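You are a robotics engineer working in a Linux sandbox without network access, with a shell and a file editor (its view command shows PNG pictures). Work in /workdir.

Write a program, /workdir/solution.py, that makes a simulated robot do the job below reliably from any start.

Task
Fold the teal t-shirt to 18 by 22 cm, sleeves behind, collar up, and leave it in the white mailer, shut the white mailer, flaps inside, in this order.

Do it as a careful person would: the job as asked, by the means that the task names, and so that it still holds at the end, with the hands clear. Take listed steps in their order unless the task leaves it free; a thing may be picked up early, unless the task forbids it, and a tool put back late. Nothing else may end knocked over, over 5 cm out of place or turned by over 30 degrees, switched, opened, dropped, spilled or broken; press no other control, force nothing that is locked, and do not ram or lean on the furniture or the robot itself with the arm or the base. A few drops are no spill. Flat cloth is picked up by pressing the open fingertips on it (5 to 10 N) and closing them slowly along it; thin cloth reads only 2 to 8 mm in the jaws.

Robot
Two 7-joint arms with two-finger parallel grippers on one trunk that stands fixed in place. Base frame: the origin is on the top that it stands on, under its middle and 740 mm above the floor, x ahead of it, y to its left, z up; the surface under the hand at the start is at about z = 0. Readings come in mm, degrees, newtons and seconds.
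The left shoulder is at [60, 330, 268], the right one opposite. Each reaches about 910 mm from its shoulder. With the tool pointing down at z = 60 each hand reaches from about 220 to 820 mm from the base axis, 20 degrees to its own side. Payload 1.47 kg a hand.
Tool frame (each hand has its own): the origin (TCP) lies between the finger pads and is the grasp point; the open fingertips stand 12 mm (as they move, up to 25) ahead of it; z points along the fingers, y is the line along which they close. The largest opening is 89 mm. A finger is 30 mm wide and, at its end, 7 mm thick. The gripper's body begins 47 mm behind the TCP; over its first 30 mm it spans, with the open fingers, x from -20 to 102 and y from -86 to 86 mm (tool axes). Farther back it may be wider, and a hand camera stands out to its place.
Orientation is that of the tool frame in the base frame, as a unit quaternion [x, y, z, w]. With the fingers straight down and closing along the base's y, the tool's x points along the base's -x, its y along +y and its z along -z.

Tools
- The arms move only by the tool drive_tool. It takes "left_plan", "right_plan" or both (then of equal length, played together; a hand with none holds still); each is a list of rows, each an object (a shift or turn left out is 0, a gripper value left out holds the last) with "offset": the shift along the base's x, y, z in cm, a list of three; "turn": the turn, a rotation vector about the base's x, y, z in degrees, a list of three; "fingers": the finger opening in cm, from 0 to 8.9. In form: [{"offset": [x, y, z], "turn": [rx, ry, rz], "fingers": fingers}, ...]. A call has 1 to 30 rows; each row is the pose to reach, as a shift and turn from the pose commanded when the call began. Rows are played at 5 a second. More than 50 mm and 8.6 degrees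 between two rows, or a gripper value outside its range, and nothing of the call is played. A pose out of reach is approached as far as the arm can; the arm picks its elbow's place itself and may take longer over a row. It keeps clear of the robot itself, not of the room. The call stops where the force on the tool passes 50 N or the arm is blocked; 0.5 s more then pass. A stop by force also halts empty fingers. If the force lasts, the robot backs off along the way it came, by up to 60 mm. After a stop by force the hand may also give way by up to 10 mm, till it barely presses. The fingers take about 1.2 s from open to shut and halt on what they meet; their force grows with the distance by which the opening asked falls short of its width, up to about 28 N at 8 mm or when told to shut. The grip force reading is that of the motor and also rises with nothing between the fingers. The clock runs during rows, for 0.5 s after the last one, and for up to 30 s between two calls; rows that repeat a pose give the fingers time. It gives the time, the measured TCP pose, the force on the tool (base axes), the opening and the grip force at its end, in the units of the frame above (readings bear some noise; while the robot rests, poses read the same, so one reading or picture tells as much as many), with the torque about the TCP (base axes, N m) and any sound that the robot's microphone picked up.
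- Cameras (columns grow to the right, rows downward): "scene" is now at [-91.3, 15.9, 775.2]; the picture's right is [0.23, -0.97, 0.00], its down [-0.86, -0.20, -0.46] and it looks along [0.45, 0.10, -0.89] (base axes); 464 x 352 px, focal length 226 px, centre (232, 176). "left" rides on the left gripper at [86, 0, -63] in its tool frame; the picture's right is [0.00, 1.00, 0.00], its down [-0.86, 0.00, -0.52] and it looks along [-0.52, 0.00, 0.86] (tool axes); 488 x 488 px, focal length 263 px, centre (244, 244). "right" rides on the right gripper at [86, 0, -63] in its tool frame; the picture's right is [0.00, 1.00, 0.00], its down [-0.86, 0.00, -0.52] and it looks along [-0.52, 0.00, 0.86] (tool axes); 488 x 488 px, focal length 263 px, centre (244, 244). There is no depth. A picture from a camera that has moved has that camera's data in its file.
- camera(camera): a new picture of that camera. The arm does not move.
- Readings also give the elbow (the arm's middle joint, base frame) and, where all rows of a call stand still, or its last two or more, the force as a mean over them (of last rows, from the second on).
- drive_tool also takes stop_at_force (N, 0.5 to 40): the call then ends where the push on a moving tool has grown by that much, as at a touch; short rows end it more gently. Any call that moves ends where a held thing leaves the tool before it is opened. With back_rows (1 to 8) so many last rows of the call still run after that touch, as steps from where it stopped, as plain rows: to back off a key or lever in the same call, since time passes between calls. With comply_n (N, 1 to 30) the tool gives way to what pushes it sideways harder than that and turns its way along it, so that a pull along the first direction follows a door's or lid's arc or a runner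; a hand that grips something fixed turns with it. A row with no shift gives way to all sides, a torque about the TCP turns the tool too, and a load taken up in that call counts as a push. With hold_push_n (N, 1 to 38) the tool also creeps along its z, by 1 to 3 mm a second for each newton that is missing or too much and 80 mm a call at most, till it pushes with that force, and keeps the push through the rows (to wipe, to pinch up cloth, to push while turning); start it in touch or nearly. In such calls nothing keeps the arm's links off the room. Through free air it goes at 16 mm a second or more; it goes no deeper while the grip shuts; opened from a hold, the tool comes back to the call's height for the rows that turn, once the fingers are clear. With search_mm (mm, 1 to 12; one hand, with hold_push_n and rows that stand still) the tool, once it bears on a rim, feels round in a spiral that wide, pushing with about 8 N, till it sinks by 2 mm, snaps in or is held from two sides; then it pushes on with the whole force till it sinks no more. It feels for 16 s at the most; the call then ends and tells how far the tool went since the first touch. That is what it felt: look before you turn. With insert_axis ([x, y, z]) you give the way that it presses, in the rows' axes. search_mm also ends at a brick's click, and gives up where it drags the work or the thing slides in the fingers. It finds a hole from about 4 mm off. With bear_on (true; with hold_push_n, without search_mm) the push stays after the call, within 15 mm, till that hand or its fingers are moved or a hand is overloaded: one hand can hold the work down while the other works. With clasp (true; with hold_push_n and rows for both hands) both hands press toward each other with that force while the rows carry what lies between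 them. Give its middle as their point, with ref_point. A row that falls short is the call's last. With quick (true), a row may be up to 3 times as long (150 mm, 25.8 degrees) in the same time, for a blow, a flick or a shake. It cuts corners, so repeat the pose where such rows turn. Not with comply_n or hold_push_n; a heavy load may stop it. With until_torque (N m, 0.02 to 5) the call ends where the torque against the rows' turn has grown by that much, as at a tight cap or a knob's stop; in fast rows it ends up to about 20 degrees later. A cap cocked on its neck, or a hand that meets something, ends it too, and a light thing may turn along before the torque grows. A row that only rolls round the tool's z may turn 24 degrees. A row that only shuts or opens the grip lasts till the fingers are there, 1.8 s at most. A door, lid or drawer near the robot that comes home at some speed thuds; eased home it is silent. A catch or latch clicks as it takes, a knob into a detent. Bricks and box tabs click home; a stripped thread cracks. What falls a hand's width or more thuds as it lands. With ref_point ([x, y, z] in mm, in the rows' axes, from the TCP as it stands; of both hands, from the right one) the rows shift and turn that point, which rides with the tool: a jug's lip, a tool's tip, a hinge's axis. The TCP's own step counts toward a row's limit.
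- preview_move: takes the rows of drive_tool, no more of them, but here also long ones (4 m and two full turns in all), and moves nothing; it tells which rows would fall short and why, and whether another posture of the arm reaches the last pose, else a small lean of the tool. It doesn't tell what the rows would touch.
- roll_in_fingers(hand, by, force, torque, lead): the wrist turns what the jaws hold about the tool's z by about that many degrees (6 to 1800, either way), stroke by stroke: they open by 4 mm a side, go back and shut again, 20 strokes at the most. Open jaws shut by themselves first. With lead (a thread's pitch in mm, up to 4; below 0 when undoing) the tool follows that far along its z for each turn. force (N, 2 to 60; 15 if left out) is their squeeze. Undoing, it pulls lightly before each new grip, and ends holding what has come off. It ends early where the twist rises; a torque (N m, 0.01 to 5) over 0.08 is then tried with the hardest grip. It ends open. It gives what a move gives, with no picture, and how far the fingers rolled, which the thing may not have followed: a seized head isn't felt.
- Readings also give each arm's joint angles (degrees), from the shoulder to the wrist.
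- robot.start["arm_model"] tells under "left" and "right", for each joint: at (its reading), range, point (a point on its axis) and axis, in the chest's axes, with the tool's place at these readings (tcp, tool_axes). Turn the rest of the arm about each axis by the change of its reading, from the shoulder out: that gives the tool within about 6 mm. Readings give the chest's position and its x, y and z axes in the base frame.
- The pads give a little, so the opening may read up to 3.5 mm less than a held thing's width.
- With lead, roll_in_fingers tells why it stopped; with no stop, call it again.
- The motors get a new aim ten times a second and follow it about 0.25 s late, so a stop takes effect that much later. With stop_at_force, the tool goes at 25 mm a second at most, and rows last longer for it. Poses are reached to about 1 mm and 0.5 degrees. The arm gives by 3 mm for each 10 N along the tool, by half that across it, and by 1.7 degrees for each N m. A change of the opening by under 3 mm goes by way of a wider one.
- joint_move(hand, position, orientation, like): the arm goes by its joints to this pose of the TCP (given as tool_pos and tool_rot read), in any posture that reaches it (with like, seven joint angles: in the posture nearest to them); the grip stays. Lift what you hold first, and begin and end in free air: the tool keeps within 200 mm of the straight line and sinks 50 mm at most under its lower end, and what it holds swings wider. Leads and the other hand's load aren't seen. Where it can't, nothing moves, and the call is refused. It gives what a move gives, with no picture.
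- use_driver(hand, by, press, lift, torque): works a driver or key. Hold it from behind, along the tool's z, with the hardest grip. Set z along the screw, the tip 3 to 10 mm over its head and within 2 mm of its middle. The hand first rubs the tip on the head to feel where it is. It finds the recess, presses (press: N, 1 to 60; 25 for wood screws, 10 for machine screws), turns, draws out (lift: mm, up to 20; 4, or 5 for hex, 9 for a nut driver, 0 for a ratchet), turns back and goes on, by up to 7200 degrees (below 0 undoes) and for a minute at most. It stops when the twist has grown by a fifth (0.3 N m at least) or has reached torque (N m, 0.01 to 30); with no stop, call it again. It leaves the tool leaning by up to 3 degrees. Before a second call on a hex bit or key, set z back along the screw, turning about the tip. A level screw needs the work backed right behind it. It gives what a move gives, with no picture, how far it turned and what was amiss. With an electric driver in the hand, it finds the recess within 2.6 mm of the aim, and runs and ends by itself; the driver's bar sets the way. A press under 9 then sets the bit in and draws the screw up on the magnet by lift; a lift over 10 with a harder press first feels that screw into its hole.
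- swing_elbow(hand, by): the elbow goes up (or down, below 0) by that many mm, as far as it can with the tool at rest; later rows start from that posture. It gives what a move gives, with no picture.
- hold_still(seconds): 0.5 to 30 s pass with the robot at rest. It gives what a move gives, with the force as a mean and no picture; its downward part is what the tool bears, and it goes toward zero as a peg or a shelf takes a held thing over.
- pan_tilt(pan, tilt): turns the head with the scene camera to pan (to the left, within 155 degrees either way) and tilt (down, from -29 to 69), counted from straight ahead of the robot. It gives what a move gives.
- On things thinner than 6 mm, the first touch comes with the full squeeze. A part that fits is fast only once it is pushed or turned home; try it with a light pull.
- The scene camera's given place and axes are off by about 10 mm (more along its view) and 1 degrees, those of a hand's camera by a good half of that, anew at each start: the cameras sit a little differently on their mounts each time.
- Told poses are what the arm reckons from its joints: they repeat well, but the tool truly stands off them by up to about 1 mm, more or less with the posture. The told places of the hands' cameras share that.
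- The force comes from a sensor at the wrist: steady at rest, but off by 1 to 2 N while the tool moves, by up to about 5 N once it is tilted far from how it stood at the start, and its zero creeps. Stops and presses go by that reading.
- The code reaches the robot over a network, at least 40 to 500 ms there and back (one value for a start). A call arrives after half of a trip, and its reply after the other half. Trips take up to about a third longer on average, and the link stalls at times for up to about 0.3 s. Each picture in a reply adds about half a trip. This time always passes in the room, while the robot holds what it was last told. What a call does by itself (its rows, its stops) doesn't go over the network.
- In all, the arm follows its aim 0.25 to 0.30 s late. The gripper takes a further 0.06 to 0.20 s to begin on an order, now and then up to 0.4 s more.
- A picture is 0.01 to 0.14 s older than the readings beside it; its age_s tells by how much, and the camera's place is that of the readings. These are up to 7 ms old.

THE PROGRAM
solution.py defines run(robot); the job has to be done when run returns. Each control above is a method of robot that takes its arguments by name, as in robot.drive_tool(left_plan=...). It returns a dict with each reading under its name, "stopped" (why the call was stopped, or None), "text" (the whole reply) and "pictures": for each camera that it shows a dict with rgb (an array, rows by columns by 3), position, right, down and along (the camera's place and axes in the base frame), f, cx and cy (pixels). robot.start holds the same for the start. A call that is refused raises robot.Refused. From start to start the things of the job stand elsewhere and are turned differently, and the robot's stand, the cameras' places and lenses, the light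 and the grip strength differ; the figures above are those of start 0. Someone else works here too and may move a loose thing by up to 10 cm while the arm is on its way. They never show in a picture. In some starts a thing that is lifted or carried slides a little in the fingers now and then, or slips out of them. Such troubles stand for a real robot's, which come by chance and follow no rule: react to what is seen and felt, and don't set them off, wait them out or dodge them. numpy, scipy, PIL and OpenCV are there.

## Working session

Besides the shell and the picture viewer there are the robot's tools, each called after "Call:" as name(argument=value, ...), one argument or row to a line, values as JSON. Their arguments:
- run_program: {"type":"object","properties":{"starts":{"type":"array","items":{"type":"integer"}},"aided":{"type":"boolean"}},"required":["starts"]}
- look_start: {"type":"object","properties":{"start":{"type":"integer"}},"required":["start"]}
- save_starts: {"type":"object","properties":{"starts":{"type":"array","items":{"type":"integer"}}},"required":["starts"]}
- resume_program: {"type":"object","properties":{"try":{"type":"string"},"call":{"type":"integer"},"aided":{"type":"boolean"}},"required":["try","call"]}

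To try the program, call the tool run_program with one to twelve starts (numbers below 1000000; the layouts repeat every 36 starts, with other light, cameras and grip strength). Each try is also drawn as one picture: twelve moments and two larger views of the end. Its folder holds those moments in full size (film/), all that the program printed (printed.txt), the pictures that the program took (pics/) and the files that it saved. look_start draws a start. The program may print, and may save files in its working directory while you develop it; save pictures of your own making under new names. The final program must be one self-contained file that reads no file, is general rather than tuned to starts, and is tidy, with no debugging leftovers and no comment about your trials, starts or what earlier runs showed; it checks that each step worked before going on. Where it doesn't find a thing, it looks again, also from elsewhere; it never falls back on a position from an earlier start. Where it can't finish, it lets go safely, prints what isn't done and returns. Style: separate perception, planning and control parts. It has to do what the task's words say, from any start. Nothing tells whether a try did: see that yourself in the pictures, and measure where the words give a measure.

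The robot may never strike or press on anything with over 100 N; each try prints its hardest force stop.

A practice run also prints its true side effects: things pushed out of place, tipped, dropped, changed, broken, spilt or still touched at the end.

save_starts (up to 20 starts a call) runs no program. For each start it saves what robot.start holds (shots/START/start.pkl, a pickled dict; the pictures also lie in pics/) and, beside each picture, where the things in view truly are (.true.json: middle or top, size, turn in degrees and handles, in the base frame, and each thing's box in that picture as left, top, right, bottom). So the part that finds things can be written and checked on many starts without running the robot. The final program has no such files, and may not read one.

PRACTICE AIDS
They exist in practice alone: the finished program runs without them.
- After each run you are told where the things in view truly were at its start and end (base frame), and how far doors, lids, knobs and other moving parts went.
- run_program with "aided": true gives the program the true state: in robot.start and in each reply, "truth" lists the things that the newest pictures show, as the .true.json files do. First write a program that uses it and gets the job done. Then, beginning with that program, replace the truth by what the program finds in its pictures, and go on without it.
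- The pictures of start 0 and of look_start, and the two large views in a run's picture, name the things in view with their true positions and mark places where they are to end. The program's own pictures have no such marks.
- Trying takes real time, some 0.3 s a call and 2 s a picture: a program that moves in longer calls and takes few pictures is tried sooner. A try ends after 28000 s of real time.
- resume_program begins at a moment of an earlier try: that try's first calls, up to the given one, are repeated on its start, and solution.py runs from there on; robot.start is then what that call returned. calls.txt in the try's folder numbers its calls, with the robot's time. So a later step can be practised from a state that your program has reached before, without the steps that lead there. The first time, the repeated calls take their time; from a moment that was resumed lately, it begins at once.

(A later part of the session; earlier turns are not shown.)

```bash
cd /workdir && cat src/3_planning.py src/4_control.py
```

```text
# ======================================================================== planning: the arms
# A waypoint is (position, orientation, finger opening, least number of rows); None or leaving out keeps a value.

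HANDS = ('left', 'right')
OTHER = {'left': 'right', 'right': 'left'}
SIDE = {'left': 1, 'right': -1}
SHOULDER = {hand: np.array([60., 330. * SIDE[hand], 268.]) for hand in HANDS}
UPPER_ARM, FOREARM, WRIST_OFFSET, HAND_LENGTH = 297., 351., 76., 247.
CAMERA_MOUNT = np.array([86., 0., -63.])
FINGERTIP = np.array([0., 0., 24.])
WIDE, PINCH = 89, 44
SHUT = (None, None, 0)


def down(camera):
    """Fingers straight down, the hand's camera standing out toward the given heading."""
    return frame(-UP, np.r_[direction(camera), 0])


def camera_heading(rot):
    upright = Rot.align_vectors([-UP], [rot.apply(UP)])[0] * rot
    return heading(upright.apply(AHEAD))


def azimuth(hand, p):
    return heading(np.asarray(p)[:2] - SHOULDER[hand][:2])


def within_wrist(hand, p, camera):
    """The nearest camera heading that the wrist can roll to."""
    middle = azimuth(hand, p)
    return middle + np.clip(camera - middle, -160, 160)


def easiest(hand, p, camera, period=360):
    """Of the headings that repeat with the period, the one that takes least roll of the wrist."""
    middle = azimuth(hand, p)
    return middle + wrap((camera - middle) * 360 / period) * period / 360


def posture(hand, pos, rot):
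    """Wrist and elbow for a tool pose, with the arm in one upright plane."""
    z = rot.apply(UP)
    back = pos - HAND_LENGTH * z - SHOULDER[hand]
    out = unit(np.r_[back[:2], 0])
    wrist = back - WRIST_OFFSET * unit(np.cross(z, np.cross(UP, out)))
    d = norm(wrist)
    bend = np.arccos(np.clip((UPPER_ARM ** 2 + d * d - FOREARM ** 2) / (2 * UPPER_ARM * d), -1, 1))
    rise = np.arctan2(wrist[2], wrist @ out) + bend
    return SHOULDER[hand] + wrist, SHOULDER[hand] + UPPER_ARM * (np.cos(rise) * out + np.sin(rise) * UP)


def spheres(hand, pos, rot):
    """Centres and radii of spheres that cover the arm."""
    wrist, elbow = posture(hand, pos, rot)
    outer = SIDE[hand] * unit(np.cross(UP, wrist - SHOULDER[hand]))
    gripper = [[0, 0, 0], [10, -55, -70], [10, 55, -70], [75, 0, -70], [0, 0, -120], [0, 0, -180], [0, 0, -247]]
    centres = [*(pos + rot.apply(gripper)), wrist - 18 * outer, wrist + 40 * outer + 0.2 * (elbow - wrist),
               *(wrist + np.array([[0.45], [0.7], [1.0]]) * (elbow - wrist)), (elbow + SHOULDER[hand]) / 2]
    return np.array(centres), np.array([25, 35, 35, 35, 45, 45, 45, 45, 45, 70, 80, 75, 75])


def gap(a, b):
    return (norm(a[0][:, None] - b[0]) - a[1][:, None] - b[1]).min()


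def reaching(hand, pos, camera, axis=None):
    """The most upright tool orientation, leaning about the given axis, with which the arm reaches pos at ease."""
    pos = np.asarray(pos, float)
    axis = np.cross(pos - SHOULDER[hand], UP) if axis is None else axis
    options = []
    for lean in sorted(np.arange(-85, 86, 2.5), key=abs):
        rot = spin(axis, lean) * down(camera)
        wrist, elbow = posture(hand, pos, rot)
        d = norm(wrist - SHOULDER[hand])
        strain = max(d - 610, 0) + max(165 - d, 0) + max(-25 - elbow[0], 0)
        if strain == 0:
            return rot
        options.append((strain, rot))
    return min(options, key=lambda option: option[0])[1]


def eased(hand, pos, rot):
    """The orientation, leant inward as far as it takes to keep the elbow from swinging out behind the robot."""
    axis = np.cross(UP, pos - SHOULDER[hand])
    for lean in range(60):
        leant = spin(axis, lean) * rot
        if posture(hand, pos, leant)[1][0] > -40:
            return leant
    return rot


def at(hand, pos, camera=None, opening=None, rows=None, axis=None):
    """A waypoint with the fingers as nearly straight down as the arm allows; the camera faces outward if not given."""
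    camera = within_wrist(hand, pos, 90 * SIDE[hand] if camera is None else camera)
    return np.array(pos, float), reaching(hand, pos, camera, axis), opening, rows


def swing(hand, start, goal, n=4):
    """Waypoints from start to goal that keep the hand on an arc round its shoulder."""
    def polar(pos, rot):
        angle = azimuth(hand, pos)
        return np.array([norm((pos - SHOULDER[hand])[:2]), angle, pos[2], wrap(camera_heading(rot) - angle)])

    way = [start]
    for radius, angle, z, roll in np.linspace(polar(*start[:2]), polar(*goal[:2]), n + 1)[1:-1]:
        way.append(at(hand, [*(SHOULDER[hand][:2] + radius * direction(angle)), z], angle + roll, goal[2]))
    return way + [goal]


def interleave(ways):
    """(clearance, ways) with one hand delayed as far as it takes to keep the arms apart."""
    bodies = {hand: [spheres(hand, *pose[:2]) for pose in ways[hand]] for hand in HANDS}
    n = len(ways['left']) - 1
    options = []
    for delay in sorted(range(-n, n + 1), key=abs):
        steps = np.clip(np.arange(1, n + abs(delay) + 1)[:, None] - np.maximum([delay, -delay], 0), 0, n)
        room = min(gap(bodies['left'][i], bodies['right'][j]) for i, j in steps[:-1])
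        options.append((min(room, 90) - 3 * abs(delay), steps))
    room, steps = max(options, key=lambda option: option[0])
    return room, {hand: [ways[hand][i] for i in steps[:, k]] for k, hand in enumerate(HANDS)}


def plan_route(start, goals):
    """Waypoints for both hands through free air; where the direct way is tight, by way of an arm's own side."""
    def leg(a, b):
        return interleave({h: [a[h]] * 5 if a[h] is b[h] else swing(h, a[h], b[h]) for h in HANDS})

    ends = {**start, **goals}
    room, route = leg(start, ends)
    for hand in goals:
        if room < 40:
            via = {**ends, hand: at(hand, [390, 250 * SIDE[hand], 300], 30 * SIDE[hand])}
            first, second = leg(start, via), leg(via, ends)
            if min(first[0], second[0]) - 20 > room:
                room, route = min(first[0], second[0]) - 20, {h: first[1][h] + second[1][h] for h in HANDS}
    return route


def between(a, b, part):
    return a[0] + (b[0] - a[0]) * part, Rot.from_rotvec((b[1] * a[1].inv()).as_rotvec() * part) * a[1]


def rows_needed(a, b, step, turn):
    return int(np.ceil(max(norm(b[0] - a[0]) / step, np.degrees((b[1] * a[1].inv()).magnitude()) / turn, 1) - 1e-6))


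def plan_rows(start, routes, may_lean, step, turn):
    """(position, orientation, opening) for each row and hand, the hands passing their waypoints together."""
    now, rows = {hand: start[hand] for hand in routes}, {hand: [] for hand in routes}
    for i in range(max(map(len, routes.values()))):
        n, begin, goal, opening = 1, now, {}, {}
        for hand, route in routes.items():
            pos, rot, opening[hand], least = (*(route[i] if i < len(route) else ()), *[None] * 4)[:4]
            goal[hand] = now[hand][0] if pos is None else np.array(pos, float), now[hand][1] if rot is None else rot
            n = max(n, least or 1, rows_needed(now[hand], goal[hand], step, turn))
        for k in range(1, n + 1):
            aim = {hand: between(begin[hand], goal[hand], k / n) for hand in routes}
            aim = {hand: (pos, eased(hand, pos, rot) if may_lean else rot) for hand, (pos, rot) in aim.items()}
            m = max(rows_needed(now[hand], aim[hand], 1.01 * step, 1.02 * turn) for hand in routes)
            for hand in routes:
                rows[hand] += [(*between(now[hand], aim[hand], j / m), opening[hand]) for j in range(1, m + 1)]
            now = aim
    return rows


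def viewpoint(y):
    """The right hand's pose for a picture of the table from above."""
    rot = spin(ACROSS, -10) * down(0)
    return np.array([370., y, 480]) - rot.apply(CAMERA_MOUNT), rot, WIDE


def pinch_pose(hand, p, camera, deeper):
    """The pose in which the open fingertips press cloth on the table at p."""
    rot = reaching(hand, [*p, 25], camera, down(camera).apply(ACROSS))
    corner_dip = 15 * abs(rot.apply(AHEAD)[2])
    return np.array([*p, corner_dip + 0.5 - deeper]) - 23 * rot.apply(UP), rot


# ======================================================================== planning: the shirt

STRIP_WIDTH = FOLDED[0] - 16  # the strip widens again as it is folded in half
HALF_FOLD = FOLDED[1] + 6  # the fold rounds off as the stack is turned over
IN_FINGERS = 22  # cloth that a pinch gathers up
HALF_SPAN = 58  # two hands side by side


def far_tip(points, root, inset):
    """A pinch point at the tip that is farthest from the root, and the heading of that tip."""
    expect(len(points), 'no tip of the shirt is in reach')
    tip = points[np.argmax(norm(points - root))]
    out = unit(tip - points[norm(points - tip) < 45].mean(0))
    return tip - inset * out, heading(out)


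def in_left_reach(points, table_end):
    left, right = (norm(points - SHOULDER[hand][:2]) for hand in HANDS)
    return points[(left > 230) & (left < 700) & (right > 150) & (norm(points) > 130) & (points[:, 0] < table_end - 10)]


def free_edge(lie, cloth, q, out, corner):
    """A pinch point by the point q of the pattern's edge, or None if the fold hides it or doubles it with cloth."""
    flat = lie.spread(q - 20 * out)
    on_fold = abs(lie.depth(flat)) <= 45
    p, way = lie.place(q), turn2(out, lie.angle)
    near = cloth.near(p, 50)
    if len(near) < 40 or (not on_fold and PATTERN_FIELD(lie.on_pattern(lie.mirror(flat))[None])[0] < 15):
        return None
    if on_fold and corner:
        way = unit(p - cloth.near(p, 90).mean(0))
    elif lie.depth(flat) < 0:
        way = way - 2 * (way @ lie.normal) * lie.normal
    if corner:
        return near[np.argmax(near @ way)] - 22 * way
    t = np.arange(-30., 31)
    inside = cloth.field(p + t[:, None] * way) < 0
    return p + (t[np.argmin(inside)] - 15) * way if inside[0] and not inside[-1] else None


def hem_hold(lie, cloth, table_end):
    """Pinch points on both corners of the hem and the length of cloth between them, or None."""
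    points = [free_edge(lie, cloth, HEM_CORNER * [side, 1], unit([side, 1]), True) for side in (1, -1)]
    if all(p is not None and p[0] < table_end - 6 for p in points):
        return points, 2 * HEM_CORNER[0] - 35
    return None


def shoulder_hold(lie, cloth, table_end):
    """Pinch points on both shoulders and the length of cloth between them, or None."""
    points, on_pattern = [], []
    for side in (1, -1):
        for u in (120, 100, 140, 80, 165):
            q = np.array([side * u, np.interp(u, *HALF[2:5].T)])
            p = free_edge(lie, cloth, q, unit([side * 0.5, -0.87]), False)
            if p is not None and p[0] < table_end - 10:
                points.append(p)
                on_pattern.append(q - [side * 8, -13])
                break
    return (points, norm(on_pattern[0] - on_pattern[1])) if len(points) == 2 else None


def ready_to_fold(lie, cloth, table_end, slack):
    """Whether the shirt lies flat on its face, its hem toward the robot and within reach of both hands."""
    hem = lie.spread(HEM_CORNER * [0, 1])
    return (not cloth.shows_print and missing_area(lie, cloth, table_end) < slack and abs(wrap(lie.angle - 90)) < 15
            and 105 < hem[0] < table_end - 300 and abs(hem[1] + 20) < 70)


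def pair_at(centre, turn, span, cameras):
    """Waypoints for the two hands, the span apart on a line that is turned from across."""
    half = np.r_[direction(90 + turn), 0] * span / 2
    return {hand: at(hand, centre + SIDE[hand] * half, cameras[hand] + turn) for hand in HANDS}


def pair_routes(pairs):
    return {hand: [pair[hand] for pair in pairs] for hand in HANDS}


def lay_routes(span, z, cameras, length, nearest):
    """Swing the hanging shirt out and draw it back over the table, the held edge ending near the robot."""
    y = {'left': min(140, span / 2 - 15)}
    y['right'] = y['left'] - span
    end = np.interp(y['right'], [-300, -250, -175], [245, 215, nearest])
    way = (535, z), (535, 0.72 * length), (end + 190, 95), (end + 70, 48), (end, 38)
    return {hand: [at(hand, [x, y[hand], z], cameras[hand], axis=ACROSS if x < 400 else None) for x, z in way]
            for hand in HANDS}


def arc(hand, start, end, camera, height, end_height):
    """Waypoints that carry a pinch over a crease."""
    return [at(hand, [*(start + (end - start) * (1 - np.cos(t)) / 2), z + height * np.sin(t)], camera,
               axis=down(camera).apply(ACROSS))
            for t, z in np.linspace([0, 28], [np.pi, end_height], 13)[1:]]


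def plan_side_fold(lie, cloth, side, second, inset):
    """Pinch spots on a sleeve and the hem's corner, the arcs that fold that side in, and the way they go."""
    out = turn2(np.array([side, 0.]), lie.angle)
    camera = wrap(2 * (heading(out) + 90)) / 2
    sleeve = max((140, 125, 155, 170), key=lambda v: cloth.side_edge(lie, v, side) - 0.3 * abs(v - 140))
    near = 'left' if out[1] > 0 else 'right'
    spots, arcs = {}, {}
    for hand, v in (near, sleeve), (OTHER[near], cloth.end_edge(lie, side * 120) - 28):
        u = cloth.side_edge(lie, v, side) - inset
        crease, creep = STRIP_WIDTH / 2, 3 if second else 8
        if second:
            crease += np.clip(crease - cloth.side_edge(lie, v, -side), -15, 15)
        held = u - IN_FINGERS
        start, end = lie.spread([[side * u, v], [side * (2 * (crease + creep) - held), v]])
        spots[hand] = start, camera
        arcs[hand] = arc(hand, start, end, camera, 0.75 * max(held - crease - 12, 10), 38)
    return spots, arcs, -out


def plan_half_fold(lie, cloth, inset):
    """Pinch spots on the strip's hem, the arcs that bring it to the collar, and the way they go."""
    way = turn2(np.array([0, -1.]), lie.angle)
    spots, arcs = {}, {}
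    for hand in HANDS:
        u = SIDE[hand] * HALF_SPAN
        v = cloth.end_edge(lie, u) - inset
        v -= max(125 - lie.spread([u, v])[0], 0)
        held = v - IN_FINGERS
        start, end = lie.spread([[u, v], [u, 2 * HALF_FOLD - held + 23]])
        camera = within_wrist(hand, start, 90 * SIDE[hand] + heading(way))
        spots[hand] = start, camera
        arcs[hand] = arc(hand, start, end, camera, 0.8 * (held - HALF_FOLD), 46)
    return spots, arcs, way


def plan_turn_over(lie, cloth, inset):
    """Pinch spots on the fold, and the routes that hang the stack from it and lay it down on its other face."""
    middle = (cloth.side_edge(lie, HALF_FOLD - 50, 1) - cloth.side_edge(lie, HALF_FOLD - 50, -1)) / 2
    turn, cameras = lie.angle - 90, {hand: 90 * SIDE[hand] for hand in HANDS}
    spots = {}
    for hand in HANDS:
        u = middle + SIDE[hand] * HALF_SPAN
        spots[hand] = lie.spread([u, cloth.end_edge(lie, u) - inset]), cameras[hand] + turn
    x, y = (spots['left'][0] + spots['right'][0]) / 2
    rise = [(x + 3, y, 90, turn), (x + 18, y, 180, turn), (x - 12, (y - 40) / 2, 255, turn / 2)]
    lay = [(x, -40, z, 0) for x, z in ((260, 250), (255, 215), (275, 180), (330, 130), (390, 75), (435, 42))]
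    return spots, pair_routes([pair_at(np.array(pose[:3]), pose[3], 2 * HALF_SPAN, cameras) for pose in rise + lay])


# ======================================================================== planning: the mailer

LOADING_PLACE = Mailer(355, 325, 0)
STACK_X = -6  # off the front wall, to leave room for the tuck flap
WORK_ANGLE = 14  # of the lid while its flaps are bent
TUCK_Y = -65


def parking_place(table_left):
    """Where the mailer leaves most room for folding and still stands on the table."""
    return Mailer(365, np.clip(table_left - 125, 415, 450), -5)


def over_mailer(mailer, side):
    """The left hand's pose for a picture into the mailer from one of its sides."""
    pos = mailer.point(70, 40 * side, 380)
    return at('left', [max(pos[0], 380), *pos[1:]], mailer.turn + 90 * side, WIDE)


def wall_grip(mailer, z):
    return mailer.point(Mailer.FRONT, 0, z), down(mailer.turn + 90)


def drag_route(grip, stack_heading, mailer):
    """Waypoints that draw the stack round by its fold until it points at the mailer's near wall."""
    lever = 125
    start, end = grip - lever * direction(stack_heading), mailer.point(STACK_X, -365, 0)[:2]
    route = []
    for part in np.linspace(0, 1, 9)[1:]:
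        angle = stack_heading + (mailer.turn + 90 - stack_heading) * part
        pivot = start + (end - start) * [np.sin(part * np.pi / 2), 1 - np.cos(part * np.pi / 2)]
        route.append(at('right', [*(pivot + lever * direction(angle)), 36], angle - 90))
    return route


def loading_route(mailer, length):
    """Waypoints that draw the stack over the near wall and lay it in the middle of the mailer."""
    end = length / 2 - 22
    route = []
    for Y, z, lean in ((-215, 60, 5), (-175, 100, 10), (-120, 105, 14), (-50, 85, 14),
                       (end - 60, 62, 14), (end - 20, 38, 14), (end, 22, 14)):
        tip = mailer.point(STACK_X, Y, z)
        rot = spin(mailer.Y, lean) * reaching('right', tip + 20 * UP, mailer.turn, mailer.X)
        route.append((tip - 22 * rot.apply(UP), rot))
    return route


def unpacking_point(cloth, mailer):
    """A pinch point well within the cloth and clear of the mailer's walls."""
    X, Y = mailer.local(cloth.points).T
    points = cloth.points[(abs(X - 10) < 35) & ((abs(Y) < 70) | (Y < -Mailer.SIDE - 80))]
    expect(len(points), 'the shirt is out of reach on the mailer')
    return points[np.argmin(cloth.field(points))]


def beside_lid(mailer, hand, angle, lean):
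    """An orientation that points at the lid's edge from the hand's own side, with a finger for each face."""
    way = mailer.lid_axes(angle)[0]
    c, s = direction(lean)
    return frame(-SIDE[hand] * c * mailer.Y - s * way, -SIDE[hand] * way)


def lid_clamp(mailer, angle):
    """The right hand's pose on the near wing and the lid."""
    return mailer.on_lid(angle, 140, -Mailer.WING - 5), beside_lid(mailer, 'right', angle, 12)


def tuck_pinch(mailer, angle):
    """The left hand's pose with the tuck flap pinched flat on the lid."""
    return mailer.on_lid(angle, Mailer.LID - 21, TUCK_Y, 3.5), frame(-mailer.lid_axes(angle)[0], mailer.Y)


class Flap:
    """Poses with which the left hand bends a flap of the lid over and lays it flat on the lid's inner face."""

    def __init__(self, crease, out, inner, clamp_rot, flat_rot, inset, angle):
        self.crease, self.out, self.inner, self.flat_rot, self.angle = crease, out, inner, flat_rot, angle
        self.clamp = crease + inset * out - clamp_rot.apply(FINGERTIP), clamp_rot
        self.flat = crease - 43 * out + 3.5 * inner - flat_rot.apply(FINGERTIP), flat_rot

    def turned(self, angle, back=0):
        turn = spin(np.cross(self.out, self.inner), angle)
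        rot = turn * self.clamp[1]
        return self.crease + turn.apply(self.clamp[0] - self.crease) - back * rot.apply(UP), rot

    def bend(self):
        """Turn the clamped flap over, ease it back to where it stays by itself and let it go."""
        rest = 8 * np.ceil(self.angle / 16)
        angles = [*np.arange(8, self.angle, 8), *np.arange(self.angle, rest - 1, -8)]
        return [self.turned(angle) for angle in angles] + [(None, None, 24), (*self.turned(rest, 60), None, 2)]

    def flatten(self):
        """Slide over the half-bent flap with one finger, the other passing behind the lid."""
        return [(self.crease + out * self.out + (inner - 28.5) * self.inner - 23 * self.flat_rot.apply(UP),
                 self.flat_rot, 50) for out, inner in ((55, 32), (22, 32), (0, 36), (-20, 34), (-35, 27), (-43, 23))]


def far_wing(mailer):
    rots = [beside_lid(mailer, 'left', WORK_ANGLE, lean) for lean in (25, 15)]
    return Flap(mailer.on_lid(WORK_ANGLE, 150, Mailer.WING), mailer.Y, mailer.lid_axes(WORK_ANGLE)[1], *rots, 18, 120)


def tuck_flap(mailer):
    rot = tuck_pinch(mailer, WORK_ANGLE)[1]
    return Flap(mailer.on_lid(WORK_ANGLE, Mailer.LID, TUCK_Y), *mailer.lid_axes(WORK_ANGLE), rot, rot, 14, 96)


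def near_wing_push(mailer, lid_angle, wing_angle, radius=34, clear=0):
    """The pose in which the right hand's shut fingertips hold the near wing bent by an angle."""
    rot, inner = beside_lid(mailer, 'right', WORK_ANGLE, 12), mailer.lid_axes(lid_angle)[1]
    c, s = direction(wing_angle)
    along, face = -c * mailer.Y + s * inner, s * mailer.Y + c * inner
    tip = mailer.on_lid(lid_angle, 150, -Mailer.WING) + radius * along - (7 * abs(c) + 1.5 + clear) * face
    return tip - rot.apply(FINGERTIP), rot


def lid_press(mailer, angle, clear=0):
    """The pose in which the right hand's shut fingertips bear on the outside of the lid."""
    rot = frame(0.9 * mailer.Y - 0.42 * UP, UP)
    return mailer.on_lid(angle, 140, -112, -10 - clear) - rot.apply(FINGERTIP), rot


# ======================================================================== control

class Arms:
    """Plays waypoints on the robot and keeps track of the commanded poses."""

    def __init__(self, robot):
        self.robot, self.reading, self.pose = robot, robot.start, {}
        self.may_lean = True
        self.sync(HANDS)

    def measured(self, hand):
        return np.array(self.reading[hand + '_tool_pos'], float), Rot.from_quat(self.reading[hand + '_tool_rot'])

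    def sync(self, hands):
        self.pose.update({hand: self.measured(hand) for hand in hands})

    def pos(self, hand):
        return self.pose[hand][0]

    def opening(self, hand):
        return self.reading[hand + '_opening']

    def holds(self, hand):
        return 1.2 < self.opening(hand) < 25

    def look(self, camera):
        return self.robot.camera(camera=camera)['pictures'][camera]

    def wait(self, seconds):
        self.reading = self.robot.hold_still(seconds=float(np.clip(seconds, 0.5, 30)))

    def move(self, step=45, quick=False, touch=None, **routes):
        """Play the hands' waypoints. With touch (N), tell whether a push ended the move; any other stop is a setback."""
        options = {'quick': True} if quick else {'stop_at_force': touch} if touch else {}
        rows = plan_rows(self.pose, routes, self.may_lean, *((90, 17) if quick else (step, 8.3)))
        for first in range(0, max(map(len, rows.values())), 30):
            part = {hand: rows[hand][first:first + 30] for hand in rows}
            plans = {hand + '_plan': [self.row(hand, *row) for row in part[hand]] for hand in part}
            self.reading = self.robot.drive_tool(**plans, **options)
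            if self.reading['stopped']:
                self.sync(part)
                expect(touch, self.reading['stopped'])
                return True
            self.pose.update({hand: part[hand][-1][:2] for hand in part})
            self.sync([hand for hand in part if rows_needed(self.pose[hand], self.measured(hand), 15, 6) > 1])
        return False

    def row(self, hand, pos, rot, opening):
        row = {'offset': ((pos - self.pos(hand)) / 10).tolist(),
               'turn': (rot * self.pose[hand][1].inv()).as_rotvec(degrees=True).tolist()}
        return row if opening is None else {**row, 'fingers': opening / 10}

    def route(self, **goals):
        return plan_route({hand: (*self.pose[hand], None) for hand in HANDS}, goals)

    def travel(self, quick=False, **goals):
        self.move(quick=quick, **self.route(**goals))

    def repose(self, hand, pos, rot):
        """Go by the joints to a pose, into the upright posture that the planning reckons with."""
        swing_angle = -SIDE[hand] * azimuth(hand, pos)
        like = [swing_angle, -20, 0, 105, 0, 90, swing_angle + SIDE[hand] * camera_heading(rot)]
        self.reading = self.robot.joint_move(hand=hand, position=[float(v) for v in pos],
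                                             orientation=rot.as_quat().tolist(), like=[float(v) for v in like])
        self.sync([hand])

    def settle(self):
        """Undo the twist that long moves leave in an upper arm."""
        for hand in HANDS:
            if abs(self.reading[hand + '_joint angles'][2]) > 25:
                with suppress(self.robot.Refused):
                    self.repose(hand, *self.pose[hand])

    def pinch(self, spots, deeper=0, **others):
        """Pinch up cloth at (point, camera heading) for each hand; other hands go to their goals on the way."""
        poses = {hand: pinch_pose(hand, *spot, deeper) for hand, spot in spots.items()}
        routes = self.route(**others, **{hand: (pos + 100 * UP, rot, PINCH) for hand, (pos, rot) in poses.items()})
        for hand, (pos, _) in poses.items():
            routes[hand] += [(pos + z * UP, None, PINCH, rows) for z, rows in ((25, 2), (5, 1), (0, 2))]
        self.move(**routes)
        self.move(**{hand: [SHUT] for hand in spots})
        if not all(self.holds(hand) for hand in spots):
            self.let_go(hands=spots)
            raise MissedGrip('the fingers caught no cloth')

    def carry(self, step=45, **routes):
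        """A move after which the hands have to hold what they held before."""
        holding = [hand for hand in routes if self.holds(hand)]
        self.move(step=step, **routes)
        expect(all(self.holds(hand) for hand in holding), 'it slipped out of the fingers')

    def stretch(self, room):
        """Draw the hands apart until the cloth between them is taut; gives a span at which it hangs just slack."""
        self.move(touch=2.0, **{hand: [(self.pos(hand) + SIDE[hand] * room * ACROSS,)] for hand in HANDS})
        expect(all(self.holds(hand) for hand in HANDS), 'the shirt slipped out of the fingers')
        return self.pos('left')[1] - self.pos('right')[1] - 16

    def let_go(self, sweep=(0, 0), hands=HANDS):
        """Open, brush the pinched edge out along the sweep and rise."""
        ends = {hand: self.pos(hand) + [*sweep, 0] for hand in hands}
        self.move(**{hand: [(None, None, PINCH), (end, None, None, 2), (end + 45 * (UP - self.pose[hand][1].apply(UP)),)]
                     for hand, end in ends.items()})

    def put_down(self):
        """Lower to the table whatever the hands carry, and let go of it."""
        routes = {}
        for hand in HANDS:
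            (x, y, z), rot = self.pose[hand]
            if self.opening(hand) < 25 and z > 135:
                camera = easiest(hand, (x, y), camera_heading(rot))
                routes[hand] = [at(hand, [np.clip(x, 280, 400), y, z], camera), at(hand, [300, y, 90], camera)]
        if routes:
            with suppress(Setback):
                self.move(**routes)
        low = [hand for hand in HANDS if self.pos(hand)[2] < 150 or self.opening(hand) < 25]
        if low:
            self.let_go(hands=low)

    def back_off(self, distance=110):
        """Open the hands and draw them back along their fingers."""
        self.move(step=30, **{hand: [(None, None, 70), (pos - distance * rot.apply(UP),)]
                              for hand, (pos, rot) in self.pose.items()})
```

```bash
cd /workdir && cat src/5_job.py dev/trace.py dev/y1.py dev/mk.sh
```

```text
# ======================================================================== the job

class Job:
    ROUNDS = 3

    def __init__(self, robot):
        self.arms = Arms(robot)
        self.mailer = self.parking = self.table_end = None
        self.to_do = ['fold the shirt', 'lay it in the mailer', 'shut the mailer']

    # ---------------------------------------------------------------- looking

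    def get_ready(self):
        """Bring the arms into their working postures and find the mailer and the table's edges."""
        arms = self.arms
        arms.move(quick=True, **{hand: [(np.maximum(arms.pos(hand), [400, -np.inf, z]), None, WIDE)]
                                 for hand, z in (('left', 400), ('right', 340))})
        arms.repose('right', [330, -100, 380], down(0))
        arms.repose('left', [440, 380, 400], down(0))
        arms.robot.pan_tilt(pan=10, tilt=52)
        pic = arms.look('left')
        self.table_end, table_left = table_edges(pic)
        self.parking = parking_place(table_left)
        self.mailer = fit_mailer(pic, Mailer(*arms.pos('left')[:2] - [110, 0], 0)) or self.search_mailer()

    def search_mailer(self):
        for y in (380, 270, 490):
            self.arms.travel(left=at('left', [450, y, 420], 0, WIDE))
            mailer = fit_mailer(self.arms.look('left'), Mailer(330, y, 0))
            if mailer:
                return mailer
        raise Setback('the mailer is not to be seen')

    def view_mailer(self, side=1):
        """Look into the mailer from right above it; gives the picture."""
        for _ in range(4):
            guess = self.mailer
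            self.arms.travel(quick=True, left=over_mailer(guess, side), right=at('right', [400, 0, 400], -70, WIDE))
            pic = self.arms.look('left')
            self.mailer = fit_mailer(pic, guess) or self.search_mailer()
            if self.mailer.distance(guess) < 45:
                return pic
        raise Setback('the place of the mailer is not clear')

    def measure_mailer(self):
        """The mean of two views from opposite sides, in which the camera's own errors cancel."""
        for _ in range(3):
            self.view_mailer(-1)
            first = self.mailer
            self.view_mailer(1)
            if first.distance(self.mailer) < 40:
                return Mailer(*(first.centre + self.mailer.centre) / 2, (first.turn + self.mailer.turn) / 2)
        raise Setback('the place of the mailer is not clear')

    def survey(self, height=4):
        """The shirt on the table, seen from above."""
        for y in (-40, -200, 90):
            self.arms.travel(left=at('left', [420, 250 + max(y, 0), 320 + max(y, 0)], 60, PINCH), right=viewpoint(y))
            self.arms.settle()
            cloth = Cloth(self.arms.look('right'), height)
            if cloth.found:
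                self.table_end = table_edges(cloth.pic)[0]
                return cloth
        raise Setback('the shirt is not to be seen')

    # ---------------------------------------------------------------- making room

    def slide_mailer(self, place):
        """Slide the mailer to a place by its front wall."""
        arms = self.arms
        for _ in range(5):
            self.view_mailer()
            if self.mailer.distance(place) < 22:
                return
            with suppress(Setback):
                self.grip_and_slide(place)
            arms.move(left=[(None, None, PINCH), (arms.pos('left') * [1, 1, 0] + 300 * UP,)])
        raise Setback('the mailer could not be moved')

    def grip_and_slide(self, place):
        arms, mailer = self.arms, self.mailer
        arms.move(left=[(*wall_grip(mailer, 250), 60), wall_grip(mailer, 120), wall_grip(mailer, 92)])
        expect(not arms.move(touch=8, left=[wall_grip(mailer, Mailer.HEIGHT)]), 'the fingers met the wall')
        arms.move(left=[SHUT])
        expect(1.2 < arms.opening('left') < 8, 'the fingers missed the wall')
        seen = fit_mailer(arms.look('right'), mailer)
        expect(seen is None or seen.distance(mailer) < 40, 'the wall is held off its middle')
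        arms.carry(step=30, left=[wall_grip(place, Mailer.HEIGHT)])
        self.mailer = place

    # ---------------------------------------------------------------- spreading the shirt

    def spread(self):
        """Hang the shirt up and lay it down until it lies flat on its face."""
        for cycle in range(8):
            cloth = self.survey()
            lie = fit_lie(cloth)
            if lie and ready_to_fold(lie, cloth, self.table_end, 3000 if cycle < 4 else 6000):
                return refit(lie, cloth, self.table_end), cloth
            hem = lie and hem_hold(lie, cloth, self.table_end)
            shoulders = lie and shoulder_hold(lie, cloth, self.table_end)
            try:
                if hem:
                    self.lay_by_hem(*hem)
                elif shoulders:
                    cameras = self.hang(*shoulders)
                    self.lay(self.arms.stretch(35), cameras, 420, 125, 25)
                else:
                    self.lay_by_tips(cloth)
            except Setback:
                self.arms.put_down()
        raise Setback('the shirt would not lie flat')

    def lay_by_tips(self, cloth):
        """Trail the shirt out by one tip, take the far one too, and lay it down stretched between them."""
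        arms = self.arms
        p, way = far_tip(in_left_reach(cloth.points, self.table_end), cloth.points.mean(0), 22)
        arms.pinch({'left': (p, within_wrist('left', p, easiest('left', p, way)))},
                   right=at('right', [360, -540, 330], -90, PINCH))
        top, end = np.array([350., -290, 530]), np.array([370., 120, 150])
        trail = (([max(p[0], 300), p[1], 200], 30), ([350, (p[1] + top[1]) / 2, 400],), (top,),
                 (top + [0, 15, -40], None, None, 2), ((top + end) / 2 - 20 * UP, None, None, 6),
                 (end, None, None, 6), ([390, 200, 140],))
        arms.carry(left=[at('left', *waypoint) for waypoint in trail],
                   right=[()] * 5 + [at('right', [370, -300, 300], -90, WIDE), at('right', [370, -220, 270])])
        for deeper in (0, 2):
            p, way = far_tip(Cloth(arms.look('right')).points, arms.pos('left')[:2], 18 + 4 * deeper)
            with suppress(MissedGrip):
                arms.pinch({'right': (p, within_wrist('right', p, np.clip(wrap(way + 90), -45, 45) - 90))}, deeper)
                break
            arms.travel(right=at('right', [370, -220, 270], opening=WIDE))
        expect(arms.holds('right'), 'the far tip of the shirt was missed')
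        arms.carry(left=[at('left', [390, 160, 260], 70), at('left', [400, 110, 400], 70)],
                   right=[at('right', [380, -200, 230], -70), at('right', [400, -280, 400], -70)])
        self.lay(arms.stretch(70), {'left': 70, 'right': -70}, 310, 170, 0)

    def lay_by_hem(self, points, length):
        """The face that hangs toward the robot comes to lie on the table, so that has to be the printed one."""
        cameras = self.hang(points, length)
        span = self.arms.stretch(35)
        if not shows_print(self.arms.look('scene')):
            cameras = self.hang(self.change_hands(span, cameras), span + 10)
            span = self.arms.stretch(35)
        self.lay(span, cameras, 420, 170, 25)

    def hang(self, points, length):
        """Pinch two points and hang the shirt from them; gives the headings of the hands' cameras."""
        left, right = sorted(points, key=lambda p: -p[1])
        turn = wrap(heading(left - right) - 90)
        spots, cameras = {}, {}
        for hand, p in zip(HANDS, (left, right)):
            outward = abs(90 * SIDE[hand] + turn - azimuth(hand, p)) < 185
            cameras[hand] = SIDE[hand] * (70 if outward else -110)
            spots[hand] = p, within_wrist(hand, p, SIDE[hand] * (90 if outward else -90) + turn)
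        self.arms.pinch(spots)
        middle, goal, span = (left + right) / 2, np.array([400., -25]), length - 20
        slack = max(span - norm(left - right), 0)
        self.arms.carry(**pair_routes([
            pair_at(np.r_[middle + (goal - middle) * part, z], turn * rest, span - slack * rest, cameras)
            for part, rest, z in ((0.25, 1, 120), (0.7, 0.8, 260), (1, 0.4, 380), (1, 0, 480))]))
        return cameras

    def change_hands(self, span, cameras):
        """Lay the held edge down end-on to the robot; gives points by which each hand takes the other's corner."""
        arms = self.arms
        way = (360, 10, 460, -45), (335, 50, 410, -90), (335, 50, 230, -90), (335, -20, 80, -90), (335, -70, 36, -90)
        arms.carry(**pair_routes([pair_at(np.array(pose[:3]), pose[3], span, cameras) for pose in way]))
        far, near = arms.pos('left')[:2], arms.pos('right')[:2]
        arms.let_go()
        arms.move(left=[at('left', [440, 120, 170], 0), at('left', [270, 90, 170], 0)],
                  right=[at('right', [290, -160, 170], -50), at('right', [440, -170, 170], 0)])
        return near + [4, 0.1], far - [4, 0.1]

    def lay(self, span, cameras, length, nearest, sweep):
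        self.arms.carry(step=40, **lay_routes(span, self.arms.pos('left')[2], cameras, length, nearest))
        self.arms.let_go((-sweep, 0))

    # ---------------------------------------------------------------- folding

    def grip_for(self, plan, cloth, **others):
        """Pinch where the plan says, after a miss again with a new look and farther in; gives the rest of the plan."""
        for miss in range(3):
            spots, *rest = plan(cloth, 6 * miss)
            with suppress(MissedGrip):
                self.arms.pinch(spots, miss, **others)
                return rest
            cloth = self.survey()
        raise Setback('the fingers caught no cloth')

    def fold_side(self, lie, cloth, side, second):
        arcs, way = self.grip_for(lambda seen, more: plan_side_fold(lie, seen, side, second, 12 + more), cloth)
        self.arms.carry(**arcs)
        self.arms.let_go(25 * way)
        return self.survey()

    def fold(self, tolerance):
        """Fold both sides and then the hem onto the shirt's back, and turn the stack collar up."""
        arms = self.arms
        lie, cloth = self.spread()
        cloth = self.fold_side(lie, cloth, 1, False)
        lie = refit(lie, cloth, self.table_end, 60)
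        expect(all(abs(cloth.side_edge(lie, v, 1) - STRIP_WIDTH / 2) < 35 for v in STRIP_ROWS),
               'the first side did not stay folded')
        cloth = self.fold_side(lie, cloth, -1, True)
        lie = centred_on_strip(lie, cloth)
        expect(all(abs(2 * cloth.side_edge(lie, v, -1) / STRIP_WIDTH - 1) < 2 * tolerance for v in STRIP_ROWS),
               'the strip is not of the right width')
        arcs, way = self.grip_for(lambda seen, more: plan_half_fold(lie, seen, 15 + more), cloth)
        arms.carry(**arcs)
        arms.let_go(15 * way)
        cloth = self.survey(12)
        expect(abs(cloth.end_edge(lie, 0) - HALF_FOLD) < 45, 'the hem did not stay folded')
        routes, = self.grip_for(lambda seen, more: plan_turn_over(lie, seen, 17 + more), cloth)
        arms.carry(step=27, **routes)
        arms.let_go((10, 0))
        Stack(self.survey(15), 0).check(tolerance)

    # ---------------------------------------------------------------- packing

    def pack(self, tolerance):
        """Draw the stack by its fold over the mailer's near wall."""
        arms = self.arms
        self.slide_mailer(LOADING_PLACE)
        mailer = self.measure_mailer()

        def plan(seen, more):
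            found = Stack(seen, 0)
            return {'right': (found.end - (18 + more) * direction(found.heading), found.heading - 90)}, found

        stack, = self.grip_for(plan, self.survey(15), left=at('left', [500, 560, 380], 60, WIDE))
        arms.carry(step=25, right=drag_route(arms.pos('right')[:2], stack.heading, mailer))
        seen = fit_mailer(arms.look('left'), mailer)
        if seen and seen.distance(mailer) > 35:
            mailer = self.mailer = seen
            arms.carry(step=25, right=drag_route(arms.pos('right')[:2], camera_heading(arms.pose['right'][1]) + 90, mailer))
        arms.carry(step=20, right=loading_route(mailer, stack.size[1]))
        pos = arms.pos('right')
        arms.move(step=25, right=[(None, None, PINCH), (pos + [0, 10, 25],), (pos + [25, -10, 110],)])
        arms.move(right=[at('right', mailer.point(80, -150, 260), 0, WIDE), at('right', [400, 0, 330], -30)])
        pic = self.view_mailer(-1)
        within, astride = cloth_at_mailer(pic, self.mailer)
        expect(within > 15000 and astride < 300, 'the shirt is not all in the mailer')
        Stack(Cloth(pic, 18), self.mailer.turn + 90).check(tolerance + 0.06)

    def unpack(self):
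        """Bring back to the table a shirt that has come to lie in the mailer or over its wall."""
        arms = self.arms
        for _ in range(3):
            pic = self.view_mailer()
            if sum(cloth_at_mailer(pic, self.mailer)) < 300:
                return
            p = unpacking_point(Cloth(pic, 10), self.mailer)
            with suppress(Setback):
                arms.pinch({'right': (p, self.mailer.turn - 90)}, left=at('left', [500, 560, 380], 60, WIDE))
                arms.carry(right=[at('right', pos, -45) for pos in ([p[0] + 20, p[1], 200], [400, 60, 430], [370, -120, 400])])
            arms.put_down()
        raise Setback('the shirt could not be taken out of the mailer')

    def fold_and_pack(self):
        for attempt in range(1, self.ROUNDS + 1):
            tolerance = 0.11 if attempt < self.ROUNDS else 0.18
            try:
                self.slide_mailer(self.parking)
                self.fold(tolerance)
                self.to_do = ['lay the shirt in the mailer', 'shut the mailer']
                self.pack(tolerance)
                self.to_do = ['shut the mailer']
                return
            except Setback as trouble:
                self.arms.put_down()
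                if attempt == self.ROUNDS:
                    raise
                print('Folding anew, as', trouble)
                self.to_do = ['fold the shirt', 'lay it in the mailer', 'shut the mailer']
                self.unpack()

    # ---------------------------------------------------------------- shutting the mailer

    def take_lid(self):
        """Clamp the near wing and the lid with the right hand; gives the mailer's place as it is then."""
        arms = self.arms
        for _ in range(3):
            self.slide_mailer(LOADING_PLACE)
            mailer = self.measure_mailer()
            before = self.mailer
            arms.settle()
            pos, rot = lid_clamp(mailer, 0)
            ready = at('right', mailer.point(60, -430, 300), mailer.turn + 60, 40)
            arms.move(right=[at('right', [400, -60, 350], 0, 40), ready, (pos - 110 * rot.apply(UP), rot)])
            with suppress(Setback):
                arms.move(step=30, right=[(pos, rot), SHUT])
                self.mailer = fit_mailer(arms.look('left'), before) or before
                if arms.holds('right') and self.mailer.distance(before) < 12:
                    return Mailer(*mailer.centre + self.mailer.centre - before.centre, mailer.turn)
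            arms.move(right=[(None, None, 40), (pos - 110 * rot.apply(UP),), ready])
        raise Setback('the lid could not be taken hold of')

    def bend_flat(self, flap):
        arms = self.arms
        arms.move(step=30, left=[(*flap.turned(0, 70), 38), flap.clamp, SHUT])
        expect(arms.holds('left'), 'the fingers missed a flap')
        arms.move(left=flap.bend())
        for _ in range(2):
            arms.move(step=15, left=flap.flatten())
            arms.move(left=[(*flap.flat, 0), SHUT])
            if 5.5 < arms.opening('left') < 14:
                return
            self.release_flat(flap.flat, flap.out, flap.inner)
        raise Setback('a flap would not bend')

    def release_flat(self, pose, out, inner):
        """Open round a flap that springs back, and draw the fingers off past it."""
        pos, rot = pose
        self.arms.move(step=25, left=[(pos + 36 * inner, rot, 86, 5), (pos + 36 * inner + 85 * out,)])

    def lower_lid(self, mailer):
        """Lower the lid by its tuck flap while the right hand keeps the near wing bent, until the wings are inside."""
        arms = self.arms

        def lowering(start, end, wing):
            angles = np.linspace(start, end, 10)[1:]
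            return {'left': [tuck_pinch(mailer, angle) for angle in angles],
                    'right': [near_wing_push(mailer, angle, wing) for angle in angles]}

        def push(*how):
            return near_wing_push(mailer, WORK_ANGLE, *how)

        arms.move(step=25, right=[(None, None, 20), push(0, 70, -7), (*push(0, 70, 14), 0), push(0, 34, 12)])
        arms.move(step=12, right=[push(*how) for how in ((0,), (20, 37), (40, 41), (60, 40), (80, 36), (95,))])
        for wing in (110, 125):
            arms.move(step=6, right=[push(wing)])
            if not arms.move(touch=12, **lowering(WORK_ANGLE, 50, wing)):
                arms.move(step=25, right=[(arms.pos('right') - 55 * mailer.Y,)])
                expect(not arms.move(touch=12, left=[tuck_pinch(mailer, angle) for angle in (54, 58, 62)]), 'the lid jams')
                expect(arms.holds('left'), 'the lid slipped out of the fingers')
                return
            arms.move(**lowering(mailer.lid_angle(arms.pos('left')), WORK_ANGLE, 95))
        raise Setback('a wing stands on the wall')

    def press_home(self, mailer):
        """Press the lid down on the rim and see that it stays there."""
        arms = self.arms
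        arms.move(step=10, right=[lid_press(mailer, angle) for angle in (66, 70)])
        for hold in (1, 4, 10):
            arms.move(touch=20, right=[lid_press(mailer, angle) for angle in np.linspace(73, 91, 7)])
            arms.wait(hold)
            home = arms.pos('right')[2] < lid_press(mailer, 88)[0][2]
            pressed = arms.look('left')
            arms.move(step=25, right=[lid_press(mailer, 90, 60)])
            arms.wait(2)
            if home and lid_shift(pressed, arms.look('left'), mailer) < 5:
                return
        raise Setback('the lid does not stay down')

    def shut(self):
        """Bend the far wing and the tuck flap over, lower the lid with the near wing bent, and press it home."""
        arms = self.arms
        mailer = self.take_lid()
        arms.may_lean = False
        wing, tuck = far_wing(mailer), tuck_flap(mailer)
        arms.carry(right=[lid_clamp(mailer, angle) for angle in (5, 10, WORK_ANGLE)],
                   left=[(), (), (mailer.point(60, 180, 430), down(mailer.turn + 70), 38), wing.turned(0, 80)])
        self.bend_flat(wing)
        arms.wait(2.5)
        self.release_flat(wing.flat, wing.out, wing.inner)
        arms.move(left=[(mailer.on_lid(WORK_ANGLE, 330, 200, 30), tuck.flat_rot, 38), tuck.turned(0, 70)])
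        self.bend_flat(tuck)
        set_at = arms.reading['time_s'] + 20  # card keeps more of a bend the longer it is held
        self.lower_lid(mailer)
        above, rot = lid_press(mailer, 62, 40)
        arms.move(step=25, right=[(above - 60 * mailer.Y, rot), (above, rot), lid_press(mailer, 62)])
        arms.wait(set_at - arms.reading['time_s'])
        self.release_flat(tuck_pinch(mailer, 62), *mailer.lid_axes(62))
        arms.move(left=[at('left', mailer.point(150, 50, 290), mailer.turn + 15, WIDE)])
        self.press_home(mailer)
        self.to_do = []


def run(robot):
    job = Job(robot)
    try:
        job.get_ready()
        job.fold_and_pack()
        job.shut()
        print('The shirt lies folded in the shut mailer.')
    except (Setback, robot.Refused) as trouble:
        print('Not done: %s (%s).' % (', '.join(job.to_do), trouble))
    with suppress(Setback, robot.Refused):
        job.arms.back_off()


# ---- development trace (not part of the final file)
import time, pickle, sys
T0 = time.time(); REC = []; LOG = open('log.txt', 'w'); NP = [0]; TRUTH = {}
def log(*a): print(*a, file=LOG, flush=True)
def i3(v): return ','.join('%.0f' % x for x in v)
def caller():
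    f = sys._getframe(2); names = []
    while f and len(names) < 2:
        if f.f_code.co_name not in ('move', 'carry', 'travel', '_move', '_look', '_w', 'look', '<lambda>'): names.append(f.f_code.co_name)
        f = f.f_back
    return '<'.join(names)
def brief(r, tag=''):
    log('%s t%.0f %s' % (tag, r['time_s'], (r['stopped'] or '')[:90]), *['%s %s F%s o%.1f' % (h[0].upper(), i3(r[h + '_tool_pos']), i3(r[h + '_force']), r[h + '_opening']) for h in HANDS], 'real%.0f' % (time.time() - T0))
    REC.append({k: v for k, v in r.items() if k not in ('pictures', 'truth')}); pickle.dump(REC, open('rec.pkl', 'wb'))
    for l in r['text'].split('\n'):
        if 'reach' in l or 'leant' in l: log('   !!', l[:200])
def _wrap_all():
    move, look, repose = Arms.move, Arms.look, Arms.repose
    def _move(self, *a, **k):
        tag = caller()
        try: return move(self, *a, **k)
        finally: brief(self.reading, tag)
    def _repose(self, *a):
        repose(self, *a); brief(self.reading, 'joint')
    def _look(self, cam):
        tag = caller().split('<')[0]; r = self.robot.camera(camera=cam); NP[0] += 1
        for t in r.get('truth') or []: TRUTH[t['name']] = t
        s = [t for t in r.get('truth') or [] if 'shirt' in t['name']]
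        m = {t['name'].replace('white mailer', '').strip(): t for t in r.get('truth') or [] if 'mailer' in t['name']}
        log('PIC', NP[0], cam, tag, *(['|'.join(i3(c) for c in s[0]['own_corners']), 'neck', i3(s[0]['neck']), 'top', s[0]['top_z']] if s and tag == 'survey' else []),
            *['%s %.0f' % (k, m[k]['now']) for k in ('lid', 'tuck flap', 'left lid wing', 'right lid wing') if k in m and abs(m[k]['now']) > 1], *(['box', i3(m['']['centre'][:2]), m['']['yaw'] - 90] if '' in m else []))
        pickle.dump({'pic': r['pictures'][cam], 'truth': r.get('truth')}, open('p%02d_%s_%s.pkl' % (NP[0], cam, tag), 'wb'))
        return r['pictures'][cam]
    Arms.move, Arms.look, Arms.repose = _move, _look, _repose
    def show(name, text):
        f = globals()[name]
        def _w(*a, **k):
            r = f(*a, **k); log('   =', name, text(r, *a)); return r
        globals()[name] = _w
    show('fit_mailer', lambda r, *a: r and '%s %.1f' % (i3(r.centre), r.turn))
    show('fit_lie', lambda r, c: (r and '%s %.0f' % (i3(r.centre), r.angle), c.shows_print))
    show('missing_area', lambda r, *a: r); show('shows_print', lambda r, *a: r); show('lid_shift', lambda r, *a: r)
    show('cloth_at_mailer', lambda r, *a: i3(r))
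    show('refit', lambda r, *a: '%s %.0f' % (i3(r.centre), r.angle))
    rows = lambda lie, c: ' '.join('%d:%.0f/%.0f' % (v, c.side_edge(lie, v, 1), c.side_edge(lie, v, -1)) for v in (100, 140, 220, 300, 360)) + ' end %.0f' % c.end_edge(lie, 0)
    show('plan_side_fold', lambda r, lie, c, *a: rows(lie, c)); show('plan_half_fold', lambda r, lie, c, *a: rows(lie, c))
    show('plan_turn_over', lambda r, lie, c, *a: 'end %.0f w %.0f' % (c.end_edge(lie, 0), c.side_edge(lie, 170, 1) + c.side_edge(lie, 170, -1)))
    init, fail = Stack.__init__, Setback.__init__
    def _init(self, *a):
        init(self, *a); log('   = STACK', i3(self.size), 'at', i3(self.centre), 'h%.0f fill %.2f' % (self.heading, self.cloth.area / self.size.prod()), self.cloth.shows_print)
    def _fail(self, *a):
        fail(self, *a); log('SETBACK', *a)
    Stack.__init__, Setback.__init__ = _init, _fail
_wrap_all()
def run(robot):
    job = Job(robot); arms = job.arms
    job.get_ready()
    job.slide_mailer(job.parking)
    job.survey()
    job.slide_mailer(LOADING_PLACE)
    arms.travel(left=at('left', [500, 560, 380], 60, WIDE)); fit_mailer(arms.look('left'), job.mailer)
    for name, cam in (('release_flat', 'right'), ('bend_flat', 'right'), ('lower_lid', 'right')):
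        def hook(f, cam=cam):
            def g(*a):
                f(*a); arms.look(cam)
            return g
        setattr(job, name, hook(getattr(job, name)))
    job.shut()
    arms.back_off()
#!/bin/bash
cd /workdir; cat src/[1-5]_*.py "$@" > solution.py; python3 -m py_compile solution.py
```

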